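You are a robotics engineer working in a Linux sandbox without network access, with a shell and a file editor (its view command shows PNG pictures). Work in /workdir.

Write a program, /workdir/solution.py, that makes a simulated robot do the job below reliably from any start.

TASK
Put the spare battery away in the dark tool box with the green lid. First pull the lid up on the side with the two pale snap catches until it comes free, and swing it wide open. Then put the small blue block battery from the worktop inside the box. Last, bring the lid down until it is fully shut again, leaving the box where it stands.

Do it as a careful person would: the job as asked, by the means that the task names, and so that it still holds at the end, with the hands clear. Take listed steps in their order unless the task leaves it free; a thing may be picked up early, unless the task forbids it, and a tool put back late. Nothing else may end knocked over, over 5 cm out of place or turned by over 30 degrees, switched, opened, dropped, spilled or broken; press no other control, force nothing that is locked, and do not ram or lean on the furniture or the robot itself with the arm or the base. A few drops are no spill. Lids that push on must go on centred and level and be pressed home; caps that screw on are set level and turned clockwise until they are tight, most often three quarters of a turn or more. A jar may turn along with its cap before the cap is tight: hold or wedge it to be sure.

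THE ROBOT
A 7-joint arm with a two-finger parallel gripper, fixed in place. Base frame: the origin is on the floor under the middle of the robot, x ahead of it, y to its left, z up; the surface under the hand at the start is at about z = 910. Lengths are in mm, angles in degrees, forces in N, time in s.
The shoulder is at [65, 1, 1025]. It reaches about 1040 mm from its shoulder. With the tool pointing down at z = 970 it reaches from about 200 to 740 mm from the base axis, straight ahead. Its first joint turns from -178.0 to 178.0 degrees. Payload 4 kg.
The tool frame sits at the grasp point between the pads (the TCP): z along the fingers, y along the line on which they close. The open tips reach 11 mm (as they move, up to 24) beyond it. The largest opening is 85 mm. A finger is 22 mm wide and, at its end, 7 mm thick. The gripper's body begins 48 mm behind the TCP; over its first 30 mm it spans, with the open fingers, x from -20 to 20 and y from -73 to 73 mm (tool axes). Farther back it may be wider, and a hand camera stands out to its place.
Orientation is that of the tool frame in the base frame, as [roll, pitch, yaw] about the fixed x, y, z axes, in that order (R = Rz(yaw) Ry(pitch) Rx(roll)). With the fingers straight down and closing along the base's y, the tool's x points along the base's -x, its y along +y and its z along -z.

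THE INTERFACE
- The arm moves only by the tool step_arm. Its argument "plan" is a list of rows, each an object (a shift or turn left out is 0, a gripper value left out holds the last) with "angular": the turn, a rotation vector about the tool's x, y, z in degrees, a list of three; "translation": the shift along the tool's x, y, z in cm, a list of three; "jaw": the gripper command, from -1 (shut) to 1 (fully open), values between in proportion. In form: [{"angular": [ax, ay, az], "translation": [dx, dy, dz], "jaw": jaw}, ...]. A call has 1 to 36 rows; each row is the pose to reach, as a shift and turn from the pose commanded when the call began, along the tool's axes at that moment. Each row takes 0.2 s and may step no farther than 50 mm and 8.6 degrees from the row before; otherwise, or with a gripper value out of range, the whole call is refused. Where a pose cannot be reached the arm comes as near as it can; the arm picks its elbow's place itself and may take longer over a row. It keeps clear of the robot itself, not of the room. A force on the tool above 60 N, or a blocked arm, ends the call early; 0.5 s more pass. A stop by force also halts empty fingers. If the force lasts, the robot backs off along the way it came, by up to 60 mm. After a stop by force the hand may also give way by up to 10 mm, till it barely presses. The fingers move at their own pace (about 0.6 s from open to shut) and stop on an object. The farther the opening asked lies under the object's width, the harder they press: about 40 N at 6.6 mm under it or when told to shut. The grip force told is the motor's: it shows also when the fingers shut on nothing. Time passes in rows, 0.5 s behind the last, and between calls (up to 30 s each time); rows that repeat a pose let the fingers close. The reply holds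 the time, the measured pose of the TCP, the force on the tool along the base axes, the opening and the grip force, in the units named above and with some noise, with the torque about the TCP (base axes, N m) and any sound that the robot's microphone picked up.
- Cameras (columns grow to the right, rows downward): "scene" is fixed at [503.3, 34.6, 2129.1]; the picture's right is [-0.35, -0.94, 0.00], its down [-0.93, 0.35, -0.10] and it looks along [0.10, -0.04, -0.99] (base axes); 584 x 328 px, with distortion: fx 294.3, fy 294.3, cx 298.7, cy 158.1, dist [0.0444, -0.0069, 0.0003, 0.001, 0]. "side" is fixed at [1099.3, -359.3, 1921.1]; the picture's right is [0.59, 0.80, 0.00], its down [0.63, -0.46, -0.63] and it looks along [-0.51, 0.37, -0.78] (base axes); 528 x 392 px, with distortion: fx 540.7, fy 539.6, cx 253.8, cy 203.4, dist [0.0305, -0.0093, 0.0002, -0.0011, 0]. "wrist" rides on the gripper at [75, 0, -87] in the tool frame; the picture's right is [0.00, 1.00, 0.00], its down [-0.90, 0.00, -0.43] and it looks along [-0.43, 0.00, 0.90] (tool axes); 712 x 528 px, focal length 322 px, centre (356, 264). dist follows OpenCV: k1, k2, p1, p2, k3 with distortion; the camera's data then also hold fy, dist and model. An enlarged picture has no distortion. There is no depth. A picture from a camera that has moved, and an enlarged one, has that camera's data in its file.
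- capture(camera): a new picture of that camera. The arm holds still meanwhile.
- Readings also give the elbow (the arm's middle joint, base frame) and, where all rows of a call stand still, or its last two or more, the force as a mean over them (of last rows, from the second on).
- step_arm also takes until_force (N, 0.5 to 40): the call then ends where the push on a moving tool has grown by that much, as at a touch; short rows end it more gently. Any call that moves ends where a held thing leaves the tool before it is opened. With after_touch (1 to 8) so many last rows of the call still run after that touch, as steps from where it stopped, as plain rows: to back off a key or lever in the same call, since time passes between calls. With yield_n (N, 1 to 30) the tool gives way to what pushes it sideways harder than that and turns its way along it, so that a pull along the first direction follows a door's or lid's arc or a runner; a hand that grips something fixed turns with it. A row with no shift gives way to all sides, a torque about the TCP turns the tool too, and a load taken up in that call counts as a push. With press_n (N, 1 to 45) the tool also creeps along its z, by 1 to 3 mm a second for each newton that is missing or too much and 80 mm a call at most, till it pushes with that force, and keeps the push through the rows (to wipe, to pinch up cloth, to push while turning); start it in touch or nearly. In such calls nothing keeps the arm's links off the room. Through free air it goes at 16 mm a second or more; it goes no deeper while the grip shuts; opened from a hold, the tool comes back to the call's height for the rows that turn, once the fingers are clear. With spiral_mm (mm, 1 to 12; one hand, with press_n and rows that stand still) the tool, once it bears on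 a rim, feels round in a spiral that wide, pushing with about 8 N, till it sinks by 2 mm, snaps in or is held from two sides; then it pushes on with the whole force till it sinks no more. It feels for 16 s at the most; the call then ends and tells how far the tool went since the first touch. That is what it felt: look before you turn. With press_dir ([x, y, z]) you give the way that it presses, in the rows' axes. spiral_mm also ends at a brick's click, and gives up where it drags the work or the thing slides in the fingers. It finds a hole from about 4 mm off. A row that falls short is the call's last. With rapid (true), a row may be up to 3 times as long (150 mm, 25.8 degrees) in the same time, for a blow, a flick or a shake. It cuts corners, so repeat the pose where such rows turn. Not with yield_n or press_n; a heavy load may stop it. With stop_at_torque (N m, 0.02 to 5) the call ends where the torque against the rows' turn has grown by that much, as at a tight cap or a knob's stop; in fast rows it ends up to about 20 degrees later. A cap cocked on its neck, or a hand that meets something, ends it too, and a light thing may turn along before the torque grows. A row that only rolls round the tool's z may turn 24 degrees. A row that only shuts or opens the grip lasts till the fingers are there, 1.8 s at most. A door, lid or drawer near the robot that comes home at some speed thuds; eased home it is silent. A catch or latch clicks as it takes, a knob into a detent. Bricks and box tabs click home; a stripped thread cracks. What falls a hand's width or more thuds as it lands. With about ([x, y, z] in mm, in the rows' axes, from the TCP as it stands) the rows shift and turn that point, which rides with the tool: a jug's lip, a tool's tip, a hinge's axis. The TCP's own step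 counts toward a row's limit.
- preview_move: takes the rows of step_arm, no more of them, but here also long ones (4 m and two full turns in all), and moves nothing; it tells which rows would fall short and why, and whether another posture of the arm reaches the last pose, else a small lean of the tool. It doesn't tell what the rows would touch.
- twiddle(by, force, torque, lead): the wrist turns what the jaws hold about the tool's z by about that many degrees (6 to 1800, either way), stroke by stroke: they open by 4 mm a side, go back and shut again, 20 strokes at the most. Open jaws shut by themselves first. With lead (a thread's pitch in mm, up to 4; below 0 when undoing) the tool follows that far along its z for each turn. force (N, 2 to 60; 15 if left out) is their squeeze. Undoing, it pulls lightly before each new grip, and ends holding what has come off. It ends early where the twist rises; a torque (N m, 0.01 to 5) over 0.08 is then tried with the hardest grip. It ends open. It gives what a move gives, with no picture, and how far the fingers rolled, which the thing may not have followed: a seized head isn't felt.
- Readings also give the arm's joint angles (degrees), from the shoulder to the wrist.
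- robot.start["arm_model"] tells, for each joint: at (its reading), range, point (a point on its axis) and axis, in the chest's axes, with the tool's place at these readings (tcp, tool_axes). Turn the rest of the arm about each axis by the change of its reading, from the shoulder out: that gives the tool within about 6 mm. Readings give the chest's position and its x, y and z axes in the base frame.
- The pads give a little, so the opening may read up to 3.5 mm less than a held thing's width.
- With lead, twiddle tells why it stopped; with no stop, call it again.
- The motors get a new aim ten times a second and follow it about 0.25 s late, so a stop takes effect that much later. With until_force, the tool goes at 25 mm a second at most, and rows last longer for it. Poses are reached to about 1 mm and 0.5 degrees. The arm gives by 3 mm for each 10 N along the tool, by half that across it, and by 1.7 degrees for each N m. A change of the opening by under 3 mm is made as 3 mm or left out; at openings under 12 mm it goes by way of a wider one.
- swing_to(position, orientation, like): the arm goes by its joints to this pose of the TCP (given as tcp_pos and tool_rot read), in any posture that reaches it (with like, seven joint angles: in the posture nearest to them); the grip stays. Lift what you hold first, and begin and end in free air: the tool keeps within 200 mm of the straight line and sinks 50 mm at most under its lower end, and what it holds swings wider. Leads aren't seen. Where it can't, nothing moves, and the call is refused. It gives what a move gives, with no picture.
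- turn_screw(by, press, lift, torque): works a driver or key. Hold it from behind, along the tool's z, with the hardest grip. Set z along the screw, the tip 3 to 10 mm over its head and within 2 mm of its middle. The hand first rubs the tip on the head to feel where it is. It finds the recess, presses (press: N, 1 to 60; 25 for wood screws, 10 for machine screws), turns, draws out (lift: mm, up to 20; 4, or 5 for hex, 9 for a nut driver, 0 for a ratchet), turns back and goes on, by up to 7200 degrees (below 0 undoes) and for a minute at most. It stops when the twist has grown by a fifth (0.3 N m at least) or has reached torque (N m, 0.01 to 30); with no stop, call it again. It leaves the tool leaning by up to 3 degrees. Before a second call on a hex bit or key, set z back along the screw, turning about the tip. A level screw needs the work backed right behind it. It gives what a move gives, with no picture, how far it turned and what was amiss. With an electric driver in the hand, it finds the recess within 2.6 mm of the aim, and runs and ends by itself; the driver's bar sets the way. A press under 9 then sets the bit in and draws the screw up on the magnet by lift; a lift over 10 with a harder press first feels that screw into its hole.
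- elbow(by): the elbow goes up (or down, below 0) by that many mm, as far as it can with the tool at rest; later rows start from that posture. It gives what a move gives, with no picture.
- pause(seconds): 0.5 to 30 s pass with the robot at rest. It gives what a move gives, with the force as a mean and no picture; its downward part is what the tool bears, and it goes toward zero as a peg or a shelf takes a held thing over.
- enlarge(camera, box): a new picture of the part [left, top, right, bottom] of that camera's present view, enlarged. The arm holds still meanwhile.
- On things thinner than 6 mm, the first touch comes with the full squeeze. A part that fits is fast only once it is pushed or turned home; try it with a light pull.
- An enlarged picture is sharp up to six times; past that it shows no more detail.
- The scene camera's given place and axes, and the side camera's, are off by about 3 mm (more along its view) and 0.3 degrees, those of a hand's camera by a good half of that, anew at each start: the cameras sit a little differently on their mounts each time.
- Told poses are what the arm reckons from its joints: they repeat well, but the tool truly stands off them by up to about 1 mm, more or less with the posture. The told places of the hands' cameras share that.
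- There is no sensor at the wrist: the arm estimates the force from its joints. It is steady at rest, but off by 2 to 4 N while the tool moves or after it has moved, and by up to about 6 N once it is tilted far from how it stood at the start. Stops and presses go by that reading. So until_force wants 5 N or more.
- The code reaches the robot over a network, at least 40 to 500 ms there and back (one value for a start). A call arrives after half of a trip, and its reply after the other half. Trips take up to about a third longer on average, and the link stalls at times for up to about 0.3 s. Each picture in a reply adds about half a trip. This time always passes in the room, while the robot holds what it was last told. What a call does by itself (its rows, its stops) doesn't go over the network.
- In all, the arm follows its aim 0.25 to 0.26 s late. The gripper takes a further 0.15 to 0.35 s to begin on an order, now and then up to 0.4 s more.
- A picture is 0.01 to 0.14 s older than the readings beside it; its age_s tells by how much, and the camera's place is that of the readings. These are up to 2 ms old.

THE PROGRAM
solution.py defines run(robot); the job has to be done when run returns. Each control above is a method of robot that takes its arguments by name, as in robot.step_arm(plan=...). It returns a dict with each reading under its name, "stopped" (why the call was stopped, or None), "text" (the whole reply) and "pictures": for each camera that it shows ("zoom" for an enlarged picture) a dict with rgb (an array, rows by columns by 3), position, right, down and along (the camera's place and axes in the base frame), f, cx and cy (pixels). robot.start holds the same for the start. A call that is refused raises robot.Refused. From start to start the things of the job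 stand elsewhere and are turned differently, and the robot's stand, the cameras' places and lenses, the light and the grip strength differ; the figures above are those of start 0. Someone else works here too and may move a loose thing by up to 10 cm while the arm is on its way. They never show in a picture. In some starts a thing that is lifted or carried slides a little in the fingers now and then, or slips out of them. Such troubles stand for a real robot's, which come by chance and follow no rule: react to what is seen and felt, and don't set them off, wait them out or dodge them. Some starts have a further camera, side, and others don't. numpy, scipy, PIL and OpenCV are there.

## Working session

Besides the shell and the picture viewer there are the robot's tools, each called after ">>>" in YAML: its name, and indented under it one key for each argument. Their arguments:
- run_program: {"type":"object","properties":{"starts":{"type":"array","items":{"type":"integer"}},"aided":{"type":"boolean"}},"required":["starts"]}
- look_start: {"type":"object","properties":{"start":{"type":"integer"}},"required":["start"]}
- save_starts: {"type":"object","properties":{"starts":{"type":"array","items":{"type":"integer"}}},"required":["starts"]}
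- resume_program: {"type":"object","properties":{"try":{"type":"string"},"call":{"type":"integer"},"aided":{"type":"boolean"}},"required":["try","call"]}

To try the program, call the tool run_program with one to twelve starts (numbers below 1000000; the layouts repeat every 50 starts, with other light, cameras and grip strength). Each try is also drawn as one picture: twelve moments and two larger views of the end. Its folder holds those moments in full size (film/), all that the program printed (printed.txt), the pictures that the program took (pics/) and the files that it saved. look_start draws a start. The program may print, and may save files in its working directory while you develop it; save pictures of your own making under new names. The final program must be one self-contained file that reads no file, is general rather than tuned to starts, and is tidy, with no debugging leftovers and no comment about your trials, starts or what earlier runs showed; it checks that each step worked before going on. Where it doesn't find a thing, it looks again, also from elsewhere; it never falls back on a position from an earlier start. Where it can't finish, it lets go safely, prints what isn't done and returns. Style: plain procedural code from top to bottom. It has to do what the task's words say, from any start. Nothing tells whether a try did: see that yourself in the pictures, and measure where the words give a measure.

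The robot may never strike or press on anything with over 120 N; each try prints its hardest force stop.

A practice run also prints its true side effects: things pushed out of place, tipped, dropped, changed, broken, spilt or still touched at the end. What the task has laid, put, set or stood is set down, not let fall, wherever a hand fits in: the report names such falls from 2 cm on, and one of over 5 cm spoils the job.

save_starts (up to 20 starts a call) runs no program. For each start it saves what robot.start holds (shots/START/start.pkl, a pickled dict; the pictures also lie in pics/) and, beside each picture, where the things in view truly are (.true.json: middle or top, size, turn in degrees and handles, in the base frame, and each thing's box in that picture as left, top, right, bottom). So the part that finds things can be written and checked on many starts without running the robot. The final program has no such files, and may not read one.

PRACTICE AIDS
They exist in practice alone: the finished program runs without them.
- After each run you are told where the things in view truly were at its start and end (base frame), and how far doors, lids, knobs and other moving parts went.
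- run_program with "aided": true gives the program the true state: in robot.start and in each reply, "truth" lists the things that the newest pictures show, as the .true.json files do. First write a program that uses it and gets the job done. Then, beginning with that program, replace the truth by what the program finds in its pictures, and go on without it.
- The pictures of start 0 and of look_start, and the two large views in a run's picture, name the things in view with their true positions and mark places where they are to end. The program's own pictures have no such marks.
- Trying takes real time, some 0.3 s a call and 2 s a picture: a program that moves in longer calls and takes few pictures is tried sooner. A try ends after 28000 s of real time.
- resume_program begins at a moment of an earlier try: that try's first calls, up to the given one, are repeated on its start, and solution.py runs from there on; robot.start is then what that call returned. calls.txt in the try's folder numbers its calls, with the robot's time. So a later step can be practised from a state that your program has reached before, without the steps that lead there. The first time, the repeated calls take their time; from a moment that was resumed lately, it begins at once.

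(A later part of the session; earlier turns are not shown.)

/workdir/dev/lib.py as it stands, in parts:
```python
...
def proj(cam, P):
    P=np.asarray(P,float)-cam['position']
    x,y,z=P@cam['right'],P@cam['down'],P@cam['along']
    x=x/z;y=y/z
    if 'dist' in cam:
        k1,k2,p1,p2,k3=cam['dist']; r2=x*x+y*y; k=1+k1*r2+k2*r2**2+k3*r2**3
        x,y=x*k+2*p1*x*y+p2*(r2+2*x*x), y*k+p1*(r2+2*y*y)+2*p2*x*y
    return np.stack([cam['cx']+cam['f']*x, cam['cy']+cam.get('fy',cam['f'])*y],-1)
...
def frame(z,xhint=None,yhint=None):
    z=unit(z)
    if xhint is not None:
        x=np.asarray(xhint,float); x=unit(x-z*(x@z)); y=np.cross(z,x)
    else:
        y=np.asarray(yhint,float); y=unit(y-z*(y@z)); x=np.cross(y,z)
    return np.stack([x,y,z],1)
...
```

```bash
cd /workdir; cat $(ls -d runs/*/ | tail -1)printed.txt
```

```text
best 22.65638673786141 [ 36.   44.5  -3.4  86.3  91.1  92.4 -40.7] [-55.2  16.2 -15.   72.1 -34.3  52.2  31.9]
go 1.2 p [371.7, -33.4, 1189.8] F [0.4, -0.4, -0.9] q [-5, 0, 1, 80, 0, 100, -174] w 19.9 0.1 []
swing 8.8 p [666.2, 82.1, 1120.0] F [1.2, 4.1, -0.1] q [36, 45, -4, 86, 91, 93, -41] w 19.9 0.0 []
   q [35.8, 44.6, -3.7, 86.2, 91.2, 92.7, -40.6]
go 10.8 p [691.2, -9.4, 1039.8] F [1.0, 4.3, -1.7] q [28, 50, 0, 95, 98, 85, -55] w 19.5 0.0 []
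go 12.4 p [687.5, -23.5, 1039.6] F [1.1, 4.0, -1.4] q [27, 49, 0, 97, 98, 84, -56] w 19.5 0.0 []
go 14.1 p [687.8, -23.3, 1040.2] F [0.6, 3.4, 0.8] q [27, 49, 1, 97, 99, 84, -56] w 8.0 37.6 []
go 15.4 p [687.6, -23.9, 1051.8] F [1.1, 4.6, -3.5] q [26, 47, 0, 97, 98, 82, -56] w 8.0 37.6 []
    LID 2.8 [[667.0, -150.0, 971.0], 165.0, 0]
go 17.9 p [679.3, -55.9, 1156.0] F [3.0, 3.6, -2.6] q [17, 26, -6, 93, 85, 67, -49] w 8.0 37.4 []
    LID 29.8 [[667.0, -150.0, 971.0], 165.0, 0]
go 19.8 p [669.2, -93.2, 1204.1] F [1.2, 5.2, -3.0] q [8, 16, -8, 90, 73, 55, -42] w 8.0 37.8 []
    LID 45.0 [[667.0, -150.0, 971.0], 165.0, 0]
go 22.3 p [669.3, -93.1, 1204.0] F [1.2, 4.2, -2.5] q [8, 16, -8, 90, 72, 55, -42] w 17.6 0.3 []
    LID 43.6 [[667.0, -150.0, 971.0], 165.0, 0]
go 24.6 p [669.3, -92.7, 1203.8] F [2.0, 4.6, -0.4] q [8, 16, -8, 90, 72, 55, -42] w 8.0 38.2 []
go 25.9 p [665.6, -107.7, 1217.3] F [1.5, 5.3, -0.1] q [4, 14, -8, 89, 66, 52, -37] w 8.0 37.9 []
    LID 49.8 [[667.0, -150.0, 971.0], 165.0, 0]
go 28.6 p [665.6, -108.3, 1216.9] F [1.3, 4.0, -2.1] q [4, 14, -8, 89, 66, 52, -37] w 17.6 0.5 []
    LID 48.6 [[667.0, -150.0, 971.0], 165.0, 0]
go 30.5 p [665.6, -108.0, 1216.9] F [1.1, 3.9, -1.1] q [4, 14, -8, 89, 66, 52, -37] w 8.0 37.9 []
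go 31.8 p [661.3, -124.5, 1229.4] F [0.4, 4.3, -1.9] q [0, 12, -8, 88, 59, 48, -32] w 8.0 37.9 []
    LID 55.0 [[667.0, -150.0, 971.0], 165.0, 0]
go 34.5 p [661.4, -124.4, 1229.2] F [0.0, 3.5, -2.6] q [0, 12, -8, 87, 59, 48, -33] w 17.6 0.1 []
    LID 53.6 [[667.0, -150.0, 971.0], 165.0, 0]
go 36.4 p [661.4, -124.2, 1229.2] F [0.0, 3.6, -2.3] q [0, 12, -8, 87, 59, 48, -33] w 8.0 38.1 []
go 37.7 p [657.0, -140.8, 1239.5] F [1.0, 4.4, -0.4] q [-5, 10, -8, 86, 51, 45, -27] w 8.0 37.9 []
    LID 59.8 [[667.0, -150.0, 971.0], 165.0, 0]
go 40.4 p [656.9, -141.3, 1239.5] F [-0.3, 4.0, -0.5] q [-5, 10, -8, 86, 51, 45, -27] w 17.6 0.3 []
    LID 58.6 [[667.0, -150.0, 971.0], 165.0, 0]
go 42.3 p [656.9, -141.1, 1239.5] F [-0.8, 4.0, -0.5] q [-5, 10, -8, 86, 51, 45, -27] w 8.0 37.6 []
go 43.5 p [652.3, -158.9, 1248.6] F [0.5, 4.4, -2.2] q [-10, 9, -8, 84, 41, 42, -20] w 8.0 38.3 []
    LID 65.0 [[667.0, -150.0, 971.0], 165.0, 0]
go 46.3 p [652.3, -159.0, 1248.6] F [0.6, 3.6, -2.7] q [-10, 9, -8, 84, 41, 42, -20] w 17.6 0.2 []
    LID 63.7 [[667.0, -150.0, 971.0], 165.0, 0]
go 48.2 p [652.2, -158.9, 1248.7] F [0.2, 3.4, -1.5] q [-10, 9, -8, 84, 41, 42, -20] w 8.0 38.0 []
go 49.4 p [647.4, -177.5, 1256.1] F [0.0, 3.3, 0.0] q [-16, 8, -9, 83, 30, 40, -12] w 8.0 37.9 []
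    LID 70.0 [[667.0, -150.0, 971.0], 165.0, 0]
go 52.1 p [647.4, -177.5, 1256.1] F [0.4, 2.7, -0.4] q [-16, 8, -9, 83, 30, 40, -12] w 17.6 0.1 []
    LID 70.0 [[667.0, -150.0, 971.0], 165.0, 0]
go 54.1 p [647.4, -177.6, 1256.1] F [0.3, 2.7, -0.4] q [-16, 8, -9, 83, 30, 40, -12] w 8.0 37.8 []
go 55.3 p [642.2, -196.8, 1262.0] F [0.2, 2.6, -1.6] q [-22, 8, -9, 81, 19, 39, -3] w 8.0 37.9 []
    LID 75.1 [[667.0, -150.0, 971.0], 165.0, 0]
go 58.0 p [642.2, -196.8, 1262.0] F [0.6, 2.0, -2.2] q [-22, 8, -9, 81, 19, 39, -3] w 17.6 0.4 []
    LID 76.4 [[667.0, -150.0, 971.0], 165.0, 0]
go 59.9 p [642.1, -196.9, 1262.1] F [0.5, 2.0, -1.8] q [-22, 8, -9, 81, 19, 39, -3] w 8.0 37.6 []
go 61.2 p [637.2, -216.1, 1265.8] F [-0.3, 2.5, -0.6] q [-28, 8, -10, 80, 7, 40, 6] w 8.0 37.6 []
    LID 80.1 [[667.0, -150.0, 971.0], 165.0, 0]
go 63.9 p [637.1, -216.4, 1265.7] F [0.1, 1.9, -1.5] q [-28, 8, -10, 80, 7, 40, 6] w 17.6 0.3 []
    LID 81.5 [[667.0, -150.0, 971.0], 165.0, 0]
go 66.0 p [637.0, -216.5, 1266.0] F [0.0, 1.6, -0.8] q [-28, 8, -10, 80, 7, 40, 5] w 8.0 38.1 []
go 67.3 p [632.2, -235.9, 1268.2] F [-1.1, 1.8, 1.4] q [-34, 9, -10, 78, -4, 41, 14] w 8.0 37.2 []
    LID 85.1 [[667.0, -150.0, 971.0], 165.0, 0]
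go 70.0 p [631.9, -236.0, 1267.1] F [-0.8, 1.3, -1.0] q [-34, 9, -10, 78, -4, 41, 14] w 17.6 0.5 []
    LID 86.5 [[667.0, -150.0, 971.0], 165.0, 0]
go 72.1 p [632.0, -236.2, 1268.3] F [-0.3, 1.3, -0.8] q [-34, 9, -10, 78, -4, 41, 13] w 8.0 37.7 []
go 73.4 p [627.0, -255.5, 1268.6] F [-1.9, 2.5, 1.0] q [-39, 10, -11, 77, -14, 43, 20] w 8.0 37.3 []
    LID 90.1 [[667.0, -150.0, 971.0], 165.0, 0]
go 75.9 p [626.7, -255.9, 1267.6] F [-0.4, 2.5, -1.5] q [-39, 10, -11, 77, -14, 43, 20] w 17.6 0.2 []
    LID 91.5 [[667.0, -150.0, 971.0], 165.0, 0]
go 77.8 p [626.8, -255.7, 1268.1] F [-0.1, 1.0, -0.4] q [-39, 10, -11, 77, -14, 44, 20] w 8.0 37.9 []
go 79.2 p [626.7, -256.0, 1267.9] F [0.2, 1.0, -0.9] q [-39, 10, -11, 77, -14, 44, 20] w 17.6 0.8 []
go 80.2 p [627.3, -255.1, 1298.3] F [-1.0, 1.9, -1.6] q [-38, 10, -10, 71, -12, 49, 18] w 17.6 0.1 []
    LID 104.1 [[667.0, -150.0, 971.0], 165.0, 0]
    LID 104.1 [[667.0, -150.0, 971.0], 165.0, 0]
    LID 104.1 [[667.0, -150.0, 971.0], 165.0, 0]
    LID 104.1 [[667.0, -150.0, 971.0], 165.0, 0]
go 83.1 p [627.1, -255.4, 1297.8] F [-1.0, 2.4, -1.8] q [-38, 10, -10, 71, -12, 49, 18] w 17.6 0.0 []
    LID 104.1 [[667.0, -150.0, 971.0], 165.0, 0]
```

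```bash
cd /workdir; cat > dev/wire.py <<'E'
import sys; sys.path.insert(0,'/workdir/dev')
from lib import *
import itertools
Ls=pickle.load(open('dev/layouts.pkl','rb'))
def line(im,cam,a,b,k,col):
    P=np.linspace(a,b,20); 
    ok=(P-cam['position'])@cam['along']>100
    uv=proj(cam,P[ok]); uv=uv[(np.abs(uv-300)<600).all(1)]
    if len(uv)>1: cv2.polylines(im,[np.round((uv+.5)*k).astype(np.int32)],False,col,1)
def box(im,cam,lo,hi,k,col=(255,255,0)):
    C=np.array(list(itertools.product(*zip(lo,hi))),float)
    for i,j in itertools.combinations(range(8),2):
        if (C[i]!=C[j]).sum()==1: line(im,cam,C[i],C[j],k,col)
def cyl(im,cam,c,r,zs,k,col=(0,255,255)):
    a=np.linspace(0,2*np.pi,25)
    for z in zs:
        P=np.stack([c[0]+r*np.cos(a),c[1]+r*np.sin(a),0*a+z],1)
        for p,q in zip(P,P[1:]): line(im,cam,p,q,k,col)
out=[]
for i,cn in ((6,'side'),(10,'side'),(23,'scene'),(26,'scene'),(7,'side'),(2,'side')):
    cam=pickle.load(open(f'shots/{i}/start.pkl','rb'))['pictures'][cn]; k=1.5
    im=cv2.resize(cam['rgb'],None,fx=k,fy=k); o=np.array([*Ls[i]['off'],0]); roll=np.array([680,-460,0])+o
    cyl(im,cam,roll,60,(928,1156),k); cyl(im,cam,roll,80,(910,925),k); cyl(im,cam,roll,12,(1240,),k)
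    box(im,cam,o+(1000,-585,1040),o+(1100,310,1065),k); box(im,cam,o+(1000,-585,1500),o+(1100,310,1525),k)
    box(im,cam,o+(330,-585,910),o+(1050,310,910.1),k,(255,0,0))
    cyl(im,cam,(-44,164),25,(745,1000,1200,1400,1500),k,(255,0,255)); box(im,cam,(-130,70,1500),(50,260,1620),k,(255,0,255))
    t=np.zeros((590,880,3),np.uint8); t[:im.shape[0],:im.shape[1]]=im; out.append(t)
cv2.imwrite('dev/t.png',np.vstack([np.hstack(out[i:i+2]) for i in (0,2,4)])[...,::-1])
E
python3 dev/wire.py
```

```text
(no output)
```

View /workdir/dev/t.png

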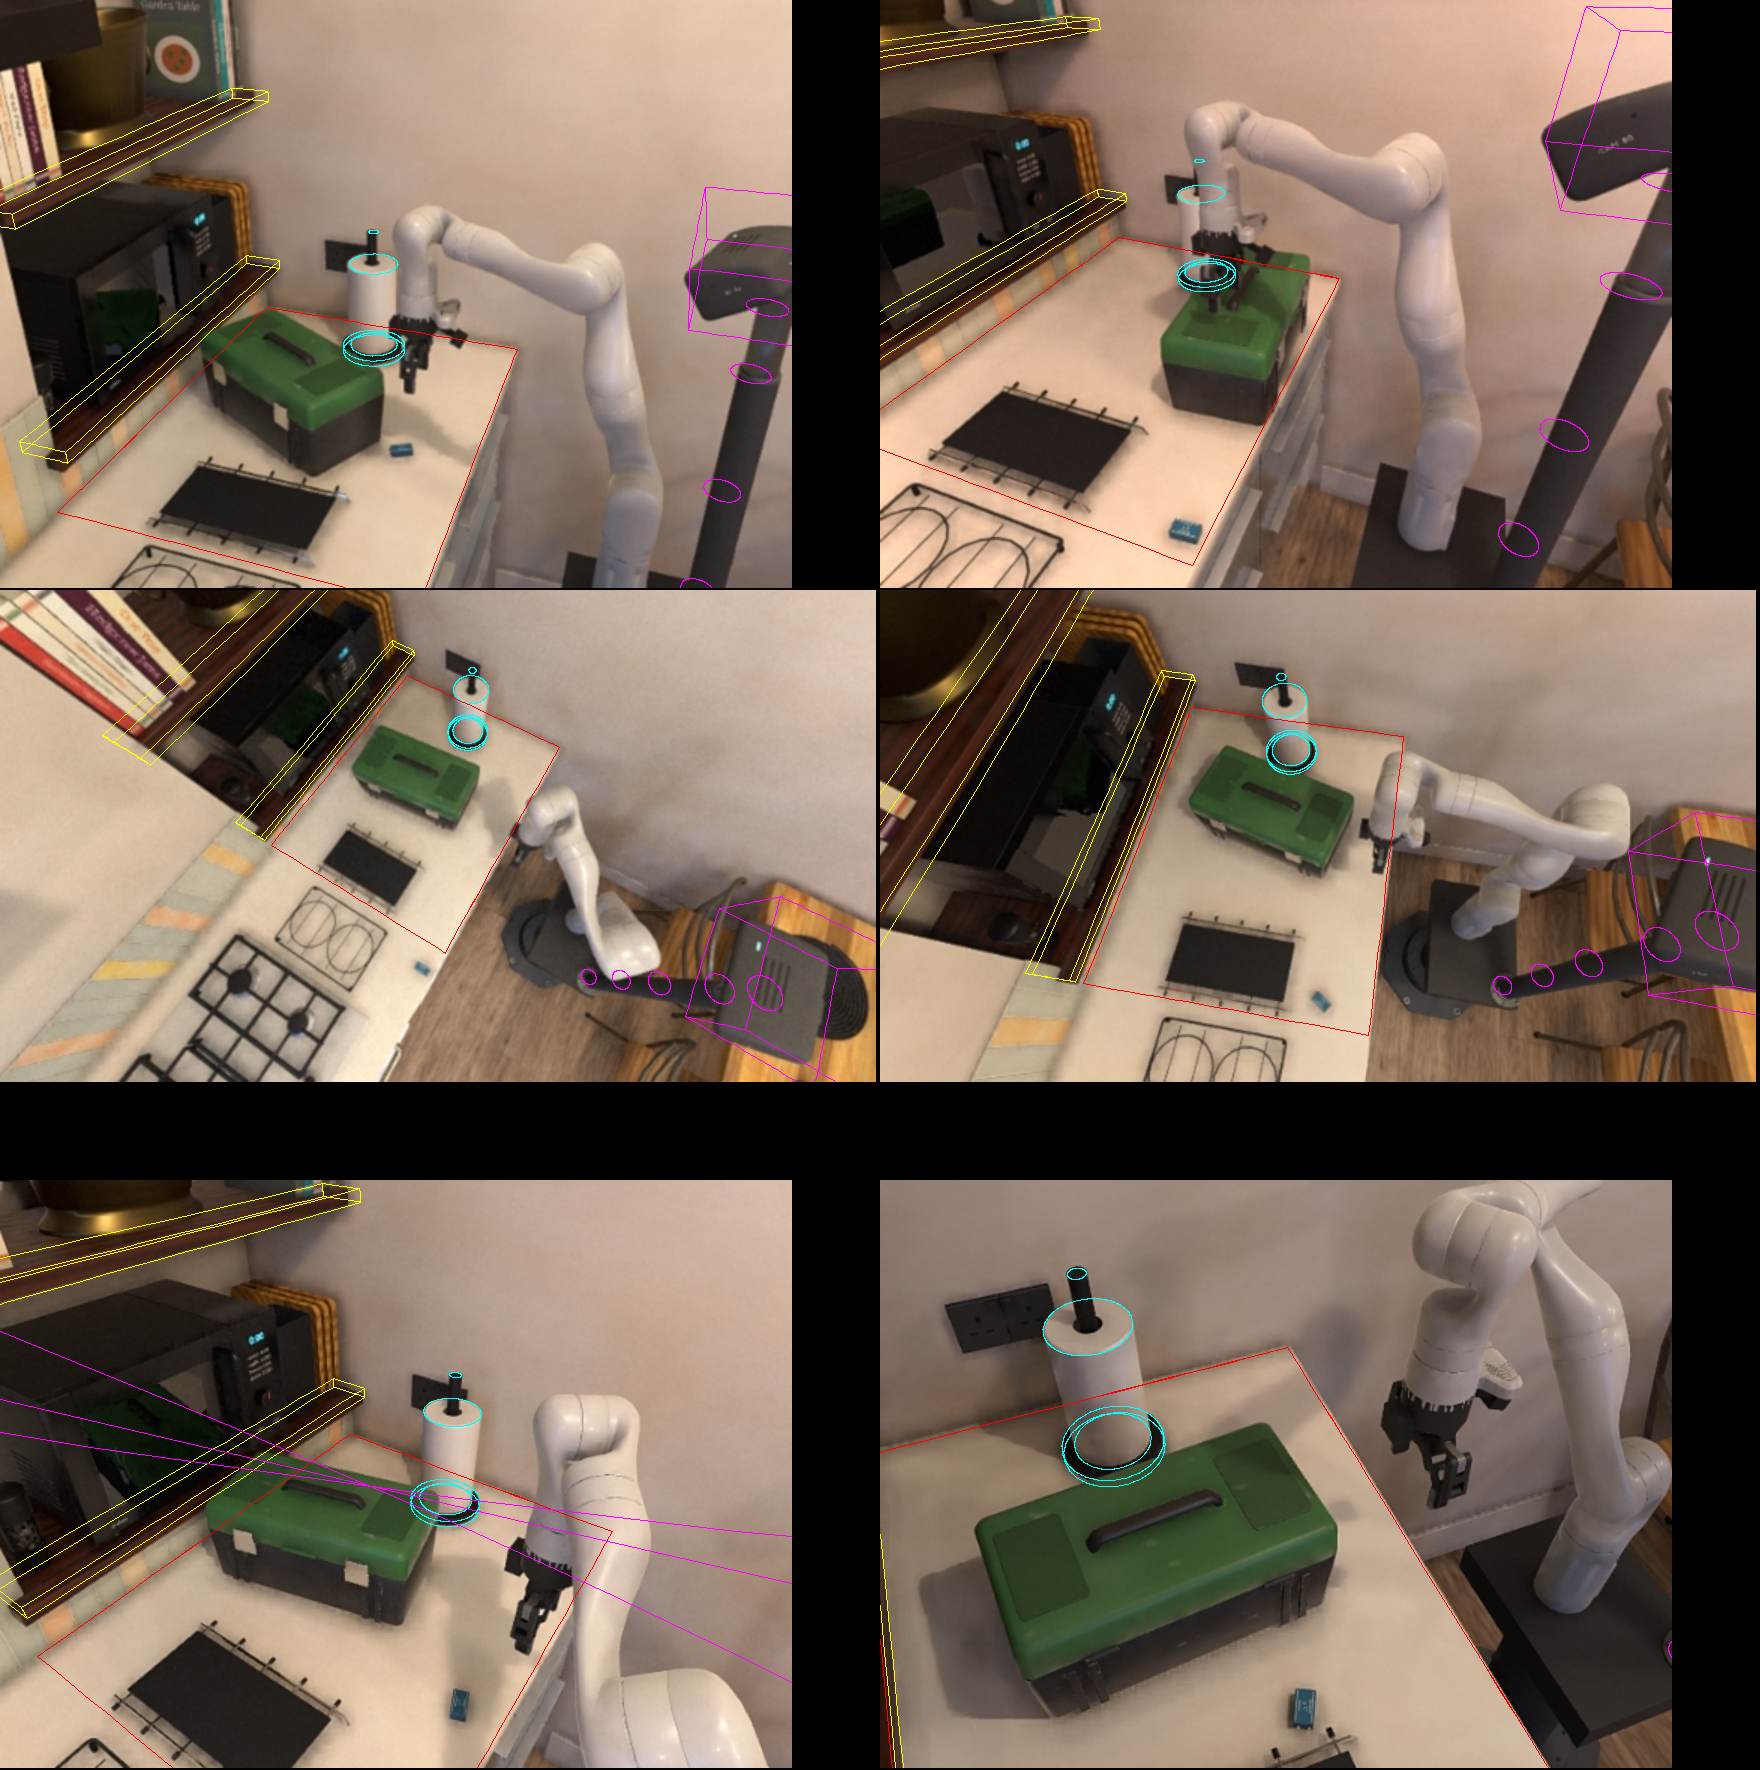

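```bash
cd /workdir; mkdir -p src; cat > src/a_head.py <<'E'
"""Open the tool box by the lip between its catches, put the battery in, and shut it.

Lengths are in mm and angles in degrees. The box frame has x along the hinge, y toward
the catches and z up from the floor; the lid frame is the box frame turned with the lid.
"""
import itertools

import cv2
import numpy as np
from scipy.optimize import least_squares
from scipy.sparse.csgraph import dijkstra
from scipy.spatial.transform import Rotation

X, Y, Z = np.eye(3)

WORKTOP = 910.0
HINGE = np.array([0.0, -106.0, WORKTOP + 124])
RIM = WORKTOP + 124          # where lid and body meet
LID_TOP = WORKTOP + 176
FACE = 104.0                 # y of the wall that carries the lip
LIP_Z = WORKTOP + 130
LIP_HALF = 35.0
LIP_THICK = 8.0
BALANCE = 70.0               # the lid stands by itself at this angle
WIDE = 105.0                 # the hinge's stop
BATTERY = np.array([49.0, 26.0, 17.0])
ROLL_RADIUS = 60.0
ROLL_TOP = WORKTOP + 246
POLE_TOP = WORKTOP + 330
CAMERA = np.array([75.0, 0.0, -87.0])
CAMERA_TILT = 25.4
READY = np.array([0.0, -15.0, 0.0, 100.0, 0.0, 60.0, 0.0])


# ---------------------------------------------------------------- geometry

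def unit(v):
    v = np.asarray(v, float)
    return v / np.linalg.norm(v, axis=-1, keepdims=True)


def turn(axis, angle):
    return Rotation.from_rotvec(np.multiply.outer(angle, unit(axis)), degrees=True).as_matrix()


def heading(angle):
    return np.array([np.cos(np.radians(angle)), np.sin(np.radians(angle)), 0.0])


def tool_axes(along, closing):
    """The tool's axes with the fingers along one direction and closing along another."""
    z = unit(along)
    y = unit(closing - z * np.dot(closing, z))
    return np.stack([np.cross(y, z), y, z], axis=1)


def box_frame(box):
    """Origin and axes of the box frame; box is (x, y, yaw, lid angle)."""
    return np.array([box[0], box[1], 0.0]), turn(Z, box[2])


def lid_frame(box, angle):
    origin, axes = box_frame(box)
    swung = turn(X, angle)
    return origin + axes @ (HINGE - swung @ HINGE), axes @ swung


def placed(frame, pose):
    return frame[0] + frame[1] @ pose[0], frame[1] @ pose[1]


def block_gap(points, low, high):
    out = np.maximum(np.asarray(low) - points, points - np.asarray(high))
    return np.linalg.norm(out.clip(0), axis=-1) + out.max(-1).clip(max=0)


def post_gap(points, centre, radius, top):
    side = np.linalg.norm(points[..., :2] - centre, axis=-1) - radius
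    above = points[..., 2] - top
    return np.hypot(side.clip(0), above.clip(0)) + np.maximum(side, above).clip(max=0)


def block_edges(xs, ys, zs, step=16):
    lines = [np.linspace(a, b, int(np.ceil(abs(b - a) / step)) + 1) for a, b in (xs, ys, zs)]
    points = np.array(list(itertools.product(*lines)))
    return points[((points == points.min(0)) | (points == points.max(0))).sum(1) >= 2]


E
cat > src/b_arm.py <<'E'
# ---------------------------------------------------------------- the arm and what is in its way

def read_arm(start):
    model = start["arm_model"]
    axes, origin = np.array(start["chest axes"]).T, np.array(start["chest position"])
    return {"at": np.array(model["at"]), "range": np.array(model["range"]),
            "points": np.array(model["point"]) @ axes.T + origin,
            "axes": unit(np.array(model["axis"]) @ axes.T),
            "tcp": axes @ model["tcp"] + origin, "tool": axes @ np.array(model["tool_axes"]).T}


def forward(arm, joints):
    """TCP, tool axes, joint places and joint axes for each row of joint angles."""
    rot, shift = np.tile(np.eye(3), (len(joints), 1, 1)), np.zeros((len(joints), 3))
    places, axes = [], []
    for i in range(7):
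        places.append(rot @ arm["points"][i] + shift)
        axes.append(rot @ arm["axes"][i])
        rot = rot @ turn(arm["axes"][i], joints[:, i] - arm["at"][i])
        shift = places[-1] - rot @ arm["points"][i]
    return rot @ arm["tcp"] + shift, rot @ arm["tool"], np.stack(places, 1), np.stack(axes, 1)


def inverse(arm, pose, joints, rounds):
    """Moves each row of joint angles the shortest way to the pose, as the arm itself does."""
    for _ in range(rounds):
        tcp, tool, places, axes = forward(arm, joints)
        twist = Rotation.from_matrix(pose[1] @ tool.transpose(0, 2, 1)).as_rotvec()
        error = np.concatenate([pose[0] - tcp, 200 * twist], axis=1)
        miss = np.linalg.norm(error, axis=1)
        if miss.max() < 0.5:
            break
        jacobian = np.concatenate([np.cross(axes, tcp[:, None] - places), 200 * axes], axis=2)
        gram = jacobian.transpose(0, 2, 1) @ jacobian + 100 * np.eye(6)
        step = np.degrees(jacobian @ np.linalg.solve(gram, error[..., None]))[..., 0]
        step *= 20 / np.abs(step).max(1, keepdims=True).clip(20)
        joints = np.clip(joints + step, *arm["range"].T)
    return joints, miss < 1.5


def tip_reach(width):
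    """How far the finger tips lie beyond the TCP at this opening."""
    return np.sqrt(57.2 ** 2 - (width / 2 - 6) ** 2) - 33.2


def finger_points(width):
    half, tip = width / 2, tip_reach(width)
    one = np.vstack([block_edges((-11, 11), (half, half + 7), (tip - 37, tip)),
                     block_edges((-7, 7), (half + 7, half + 12), (tip - 37, tip - 4), 40)])
    return np.vstack([one, one * (1, -1, 1)])


def hand_points(width):
    """The hand behind its fingers: links, palm, both cameras and the block opposite them."""
    half, tip = width / 2, tip_reach(width)
    knuckle = np.array([0, half + 27, tip - 47])
    elbow = np.array([0, 66, -68 - 20 * (width / 85) ** 2])
    link = np.linspace(knuckle, elbow, 5)
    inner = np.linspace([0, half + 8, tip - 48], [0, 19, -78], 4)
    one = np.vstack([link + 13 * X, link - 13 * X, inner + 18 * X, inner - 18 * X])
    return np.vstack([one, one * (1, -1, 1),
                      block_edges((-20, 20), (-42, 42), (-100, -66), 42),
                      block_edges((-54, -31), (-15, 15), (-118, -82), 24),
                      block_edges((65, 97), (-13, 13), (-114, -82)),
                      block_edges((50, 78), (-47, 47), (-164, -137), 28)])


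def room_gap(job, points):
    """Distance to the worktop, the kitchen roll, and the wall and shelves behind the roll."""
    roll = job["roll"]
    return np.minimum.reduce([
        block_gap(points, (roll[0] - 380, -2000, 0), (2000, 2000, job["clutter"])),
        post_gap(points, roll, ROLL_RADIUS + 5, ROLL_TOP + 5), post_gap(points, roll, 18, POLE_TOP + 5),
        points[..., 1] - (roll[1] - 118), roll[0] + 315 - points[..., 0]])


def box_gap(box, angle, points):
    origin, axes = box_frame(box)
    body = (points - origin) @ axes
    origin, axes = lid_frame(box, angle)
    lid = (points - origin) @ axes
    body[..., 0], lid[..., 0] = np.abs(body[..., 0]), np.abs(lid[..., 0])
    walls = np.maximum(block_gap(body, (-200, -FACE, WORKTOP), (200, FACE, RIM)),
                       -block_gap(body, (-185, -88, WORKTOP - 50), (185, 88, RIM + 50)))
    return np.minimum.reduce([
        walls, block_gap(body, (98, 100, RIM - 30), (142, FACE + 6, RIM)),
        block_gap(lid, (-200, -FACE, RIM), (200, FACE, RIM + 28)),
        block_gap(lid, (-196, -99, RIM), (196, 99, LID_TOP)),
        block_gap(lid, (-72, -12, RIM), (72, 12, LID_TOP + 28)),
        block_gap(lid, (98, 100, RIM), (142, FACE + 6, RIM + 28))])


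def stand_gap(points):
    """Distance to the robot's own plate, mast and mast head."""
    return np.minimum.reduce([block_gap(points, (-110, -170, 0), (190, 210, 750)),
                              post_gap(points, (-44, 164), 35, 1500),
                              block_gap(points, (-140, 60, 1470), (60, 270, 1630))])


def scene_gap(job, angle, points):
    return np.minimum(room_gap(job, points), box_gap(job["box"], angle, points))


def hand_gap(job, angle, pose, shape):
    """Least distance from the scene of the hand's points and of the round wrist behind them."""
    tcp, tool = np.reshape(pose[0], (-1, 1, 3)), np.reshape(pose[1], (-1, 3, 3))
    wrist = tcp + np.arange(-120, -250, -20)[:, None] * tool[:, None, :, 2]
    return np.minimum(scene_gap(job, angle, tcp + shape @ tool.transpose(0, 2, 1)).min(1),
                      scene_gap(job, angle, wrist).min(1) - 39)


def links_gap(job, angle, joints):
    """Least distance of the arm's links from the scene and from the robot itself."""
    tcp, _, places, _ = forward(job["arm"], joints)
    upper = np.linspace(places[:, 1], places[:, 3], 7, axis=1)
    fore = np.linspace(places[:, 3], places[:, 5], 8, axis=1)
    hand = np.linspace(places[:, 5], tcp, 6, axis=1)
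    links = np.concatenate([upper[:, 2:], fore, hand[:, :2]], axis=1)
    outer = np.concatenate([fore[:, 5:], hand], axis=1)
    own = np.linalg.norm(hand[:, 2:, None] - upper[:, None], axis=-1).min((1, 2)) - 140
    return np.minimum.reduce([np.minimum(scene_gap(job, angle, links), stand_gap(links)).min(1) - 58, own,
                              np.minimum(post_gap(outer, (60, 0), 50, 1070), stand_gap(outer)).min(1) - 90])


def posture_for(job, poses, angles, tries=40):
    """The joint angles at the first pose from which the arm follows all poses with most to spare."""
    arm, now = job["arm"], job["joints"]
    spread = np.array([60, 30, 70, 30, 170, 100, 170]) * job["dice"].uniform(-1, 1, (tries, 7))
    joints = np.vstack([now, np.array([0, 30, 0, 85, 0, 0, 0]) + spread])
    joints, reached = inverse(arm, poses[0], joints, 40)
    first = joints = joints[reached]
    spare = np.full(len(joints), 20.0)
    for pose, angle in zip(poses, angles):
        if not len(joints):
            break
        moved, reached = inverse(arm, pose, joints, 6)
        limits = np.minimum(moved - arm["range"][:, 0], arm["range"][:, 1] - moved)
        limits[:, 3] = np.minimum(limits[:, 3], moved[:, 3] - 12)
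        spare = np.minimum.reduce([spare, limits.min(1), 35 - np.abs(moved - joints).max(1),
                                   links_gap(job, angle, moved) / 2])
        keep = reached & (spare > 3)
        first, joints, spare = first[keep], moved[keep], spare[keep]
    if not len(joints):
        return None, 0.0
    best = np.argmax(spare - 0.02 * np.abs(first - now).sum(1) - 0.03 * np.abs(first[:, [0, 2]]).sum(1))
    return first[best], spare[best]


E
cat > src/e_grips.py <<'E'
# ---------------------------------------------------------------- ways to hold the lid

def lip_grip(side, slant, dip, flip, shift):
    """One finger above the lip and one below, the tool slanted along the box toward one side.

    A level tool pinches the lip. A dipped one takes the lip's near end loosely between its tips.
    """
    axes = turn(Y, side * dip) @ tool_axes(heading(side * slant - 90), flip * Z)
    tilt = np.radians(dip)
    ahead, across = turn(Y, side * dip) @ (side * X), turn(Y, side * dip) @ Z
    if dip:
        width = (LIP_THICK + 6 * np.sin(tilt)) / np.cos(tilt) + 2
        touch = np.array([-side * LIP_HALF, FACE, LIP_Z - LIP_THICK / 2]) + 6 * ahead + width / 2 * across
    else:
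        width = LIP_THICK
        touch = np.array([side * shift, FACE, LIP_Z])
    corner = tip_reach(width) * axes[:, 2] - 11 * np.sign(axes[1, 0]) * axes[:, 0]
    return {"name": (side * slant, dip, flip, shift), "pose": (touch - corner, axes), "out": Y, "lowest": 0,
            "open": width + 14, "shut": width if dip else 0, "width": width,
            "cost": (12 + abs(dip - 35) / 5 + abs(slant - 76) / 3 if dip else abs(slant - 40) / 10) + abs(shift) / 10}


def edge_grip(side, slant, flip):
    """The whole depth of the lid between the pads, at a corner on the catch side."""
    axes = tool_axes(heading(side * slant - 90), flip * Z)
    depth = LID_TOP - RIM
    tips = np.array([-side * 164, 68, RIM + depth / 2])
    return {"name": ("edge", side * slant, flip), "pose": (tips - tip_reach(depth) * axes[:, 2], axes),
            "out": -axes[:, 2], "lowest": 30, "open": 85, "shut": 0, "width": depth, "cost": abs(slant - 75) / 15}


def lid_grips():
    both = (1, -1)
    grips = [lip_grip(side, slant, 0, flip, shift) for side, slant, flip, shift in
             itertools.product(both, (15, 30, 40, 50, 55, 60, 65), both, (0, -20, 20))]
    grips += [lip_grip(side, slant, dip, flip, 0) for side, slant, dip, flip in
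              itertools.product(both, (68, 72, 76, 80), (20, 28, 35, 42, 50), both)]
    grips += [edge_grip(side, slant, flip) for side, slant, flip in
              itertools.product(both, (0, 25, 50, 70, 90, 110), both)]
    return sorted(grips, key=lambda grip: grip["cost"])


def grip_pose(box, grip, angle, out=0.0, back=0.0):
    place, axes = grip["pose"]
    return placed(lid_frame(box, angle), (place + out * grip["out"] - back * axes[:, 2], axes))


def plan_swing(job, start, end):
    """The best grip that takes the lid from one angle to another, with the posture to begin in."""
    box, best = job["box"], None
    arc = list(np.linspace(start, end, int(abs(end - start) / 8) + 2))
    angles = [start, start] + arc + [end, end]
    for grip in lid_grips():
        if best and best[0] > 20 - grip["cost"]:
            break
        if min(start, end) < grip["lowest"]:
            continue
        poses = ([grip_pose(box, grip, start, 15, 45), grip_pose(box, grip, start, 15)]
                 + [grip_pose(box, grip, angle) for angle in arc]
                 + [grip_pose(box, grip, end, 15), grip_pose(box, grip, end, 15, 45)])
        shape = hand_points(grip["open"])
        gap = min(hand_gap(job, angle, pose, shape)[0] for pose, angle in zip(poses, angles))
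        if gap < 2:
            continue
        joints, spare = posture_for(job, poses, angles)
        score = min(spare, 12) + min(gap, 8) - grip["cost"]
        if joints is not None and (not best or score > best[0]):
            best = score, grip, joints
    return best


E
cat > dev/cover.py <<'E'
import pickle,time,sys
for f in ('a_head','b_arm','e_grips'): exec(open(f'/workdir/src/{f}.py').read())
np.set_printoptions(precision=0,suppress=True,linewidth=200)
Ls=pickle.load(open('dev/layouts.pkl','rb'))
def tbox(th):
    H=np.array(th['tool box lid']['handles'][0]); piv=np.array(th['tool box lid']['pivot']); n=H-piv
    return np.array([*th['tool box']['centre'][:2],np.degrees(np.arctan2(n[1],n[0]))-90,th['tool box lid']['now']])
if __name__=='__main__':
  for i in map(int,sys.argv[1:]):
    s=pickle.load(open(f'shots/{i}/start.pkl','rb'))
    job=dict(arm=read_arm(s),joints=READY,dice=np.random.default_rng(0),box=tbox(Ls[i]['th']),roll=np.array([680,-460])+Ls[i]['off'],clutter=938)
    t=time.time(); o=[]
    for a,b in ((0,105),(0,70),(70,105)):
        r=plan_swing(job,a,b); o.append(r and (round(float(r[0])),r[1]['name']))
    print(i,Ls[i]['th']['tool box']['yaw'],o,round(time.time()-t),flush=True)
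E
export OMP_NUM_THREADS=1 OPENBLAS_NUM_THREADS=1; python3 dev/cover.py $(seq 0 14) > /tmp/c1 & python3 dev/cover.py $(seq 15 29) > /tmp/c2; wait; cat /tmp/c1 /tmp/c2
```

```text
0 -13.0 [(19, (-50, 0, -1, 0)), (20, (-40, 0, 1, 0)), (20, ('edge', -70, 1))] 0
1 16.0 [(7, (-72, 35, 1, 0)), (7, (-72, 35, 1, 0)), (20, ('edge', -70, 1))] 2
2 5.0 [(7, (-72, 35, 1, 0)), (7, (-72, 35, 1, 0)), (20, (-40, 0, 1, 0))] 2
3 135.0 [(11, (50, 0, 1, 0)), (19, (50, 0, 1, 0)), (20, (40, 0, 1, 0))] 2
4 -100.0 [None, None, (18, ('edge', -110, -1))] 8
5 -27.0 [(18, (-55, 0, -1, 0)), (20, (-40, 0, 1, 0)), (20, ('edge', -70, 1))] 1
6 152.0 [(18, (55, 0, 1, 0)), (18, (55, 0, 1, 0)), (20, ('edge', 70, 1))] 1
7 -167.0 [None, (19, (50, 0, 1, 0)), (20, ('edge', 70, 1))] 3
8 -12.0 [(18, (-60, 0, -1, 0)), (18, (-60, 0, -1, 0)), (20, (-40, 0, 1, 0))] 1
9 -154.0 [None, (18, (30, 0, 1, 0)), None] 6
10 -85.0 [None, None, (19, ('edge', -90, 1))] 9
11 164.0 [(19, (50, 0, 1, 0)), (20, (40, 0, 1, 0)), (20, ('edge', 70, 1))] 1
12 5.0 [(19, (-50, 0, -1, 0)), (19, (-50, 0, -1, 0)), (20, (-40, 0, 1, 0))] 1
13 -176.0 [(18, (60, 0, 1, 0)), (20, (40, 0, 1, 0)), (20, ('edge', 70, 1))] 1
14 8.0 [(16, (-60, 0, -1, -20)), (18, (-60, 0, -1, 0)), (20, (-40, 0, 1, 0))] 2
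15 -1.0 [(7, (-72, 35, 1, 0)), (7, (-72, 35, 1, 0)), (20, ('edge', -70, 1))] 2
16 156.0 [(19, (50, 0, 1, 0)), (19, (50, 0, 1, 0)), (20, (40, 0, 1, 0))] 1
17 -150.0 [None, (18, (40, 0, 1, 20)), None] 5
18 12.0 [None, None, (20, ('edge', -70, 1))] 2
19 -1.0 [(20, (-40, 0, -1, 0)), (20, (-40, 0, 1, 0)), (20, (-40, 0, 1, 0))] 0
20 31.0 [(5, (-76, 35, 1, 0)), (5, (-76, 35, 1, 0)), (20, ('edge', -70, 1))] 3
21 165.0 [(19, (50, 0, 1, 0)), (19, (50, 0, 1, 0)), (20, ('edge', 70, 1))] 1
22 17.0 [None, None, (20, ('edge', -70, 1))] 3
23 -175.0 [(18, (60, 0, 1, 0)), (20, (40, 0, 1, 0)), (20, ('edge', 70, 1))] 1
24 -15.0 [(19, (-50, 0, -1, 0)), (19, (-50, 0, -1, 0)), (20, (-40, 0, 1, 0))] 1
25 -5.0 [(18, (-60, 0, -1, 0)), (18, (-60, 0, -1, 0)), (20, (-40, 0, 1, 0))] 1
26 165.0 [(20, (40, 0, 1, 0)), (20, (40, 0, 1, 0)), (20, (40, 0, 1, 0))] 0
27 180.0 [(18, (55, 0, 1, 0)), (20, (40, 0, 1, 0)), (20, ('edge', 70, 1))] 1
28 10.0 [(7, (-72, 35, 1, 0)), (7, (-72, 35, 1, 0)), (20, (-40, 0, 1, 0))] 2
29 23.0 [(3, (-72, 50, 1, 0)), (4, (-76, 42, 1, 0)), (20, (-40, 0, 1, 0))] 4
```

```bash
cd /workdir; ls; ls dev src; wc -l src/* dev/*.py; cat src/a_head.py
```

```text
dev
pics
runs
shots
solution.py
src
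start0
dev:
cover.py
e1.py
e2.py
e3.py
e4.py
e5.py
e6.py
feas.py
grid.py
kin.py
layouts.pkl
lib.py
m_scene0.png
m_scene1.png
m_side0.png
mk.sh
mont.py
ns.py
offs.py
ov.py
plan0.py
rect.py
summ.py
t.png
wire.py

src:
a_head.py
b_arm.py
e_grips.py
   88 src/a_head.py
  148 src/b_arm.py
   71 src/e_grips.py
   15 dev/cover.py
   23 dev/e1.py
   24 dev/e2.py
   21 dev/e3.py
   23 dev/e4.py
   20 dev/e5.py
   26 dev/e6.py
   85 dev/feas.py
   19 dev/grid.py
   31 dev/kin.py
   78 dev/lib.py
   12 dev/mont.py
   13 dev/ns.py
   20 dev/offs.py
   19 dev/ov.py
   14 dev/plan0.py
   15 dev/rect.py
   10 dev/summ.py
   28 dev/wire.py
  803 total
"""Open the tool box by the lip between its catches, put the battery in, and shut it.

Lengths are in mm and angles in degrees. The box frame has x along the hinge, y toward
the catches and z up from the floor; the lid frame is the box frame turned with the lid.
"""
import itertools

import cv2
import numpy as np
from scipy.optimize import least_squares
from scipy.sparse.csgraph import dijkstra
from scipy.spatial.transform import Rotation

X, Y, Z = np.eye(3)

WORKTOP = 910.0
HINGE = np.array([0.0, -106.0, WORKTOP + 124])
RIM = WORKTOP + 124          # where lid and body meet
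LID_TOP = WORKTOP + 176
FACE = 104.0                 # y of the wall that carries the lip
LIP_Z = WORKTOP + 130
LIP_HALF = 35.0
LIP_THICK = 8.0
BALANCE = 70.0               # the lid stands by itself at this angle
WIDE = 105.0                 # the hinge's stop
BATTERY = np.array([49.0, 26.0, 17.0])
ROLL_RADIUS = 60.0
ROLL_TOP = WORKTOP + 246
POLE_TOP = WORKTOP + 330
CAMERA = np.array([75.0, 0.0, -87.0])
CAMERA_TILT = 25.4
READY = np.array([0.0, -15.0, 0.0, 100.0, 0.0, 60.0, 0.0])


# ---------------------------------------------------------------- geometry

def unit(v):
    v = np.asarray(v, float)
    return v / np.linalg.norm(v, axis=-1, keepdims=True)


def turn(axis, angle):
    return Rotation.from_rotvec(np.multiply.outer(angle, unit(axis)), degrees=True).as_matrix()


def heading(angle):
    return np.array([np.cos(np.radians(angle)), np.sin(np.radians(angle)), 0.0])


def tool_axes(along, closing):
    """The tool's axes with the fingers along one direction and closing along another."""
    z = unit(along)
    y = unit(closing - z * np.dot(closing, z))
    return np.stack([np.cross(y, z), y, z], axis=1)


def box_frame(box):
    """Origin and axes of the box frame; box is (x, y, yaw, lid angle)."""
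    return np.array([box[0], box[1], 0.0]), turn(Z, box[2])


def lid_frame(box, angle):
    origin, axes = box_frame(box)
    swung = turn(X, angle)
    return origin + axes @ (HINGE - swung @ HINGE), axes @ swung


def placed(frame, pose):
    return frame[0] + frame[1] @ pose[0], frame[1] @ pose[1]


def block_gap(points, low, high):
    out = np.maximum(np.asarray(low) - points, points - np.asarray(high))
    return np.linalg.norm(out.clip(0), axis=-1) + out.max(-1).clip(max=0)


def post_gap(points, centre, radius, top):
    side = np.linalg.norm(points[..., :2] - centre, axis=-1) - radius
    above = points[..., 2] - top
    return np.hypot(side.clip(0), above.clip(0)) + np.maximum(side, above).clip(max=0)


def block_edges(xs, ys, zs, step=16):
    lines = [np.linspace(a, b, int(np.ceil(abs(b - a) / step)) + 1) for a, b in (xs, ys, zs)]
    points = np.array(list(itertools.product(*lines)))
    return points[((points == points.min(0)) | (points == points.max(0))).sum(1) >= 2]
```

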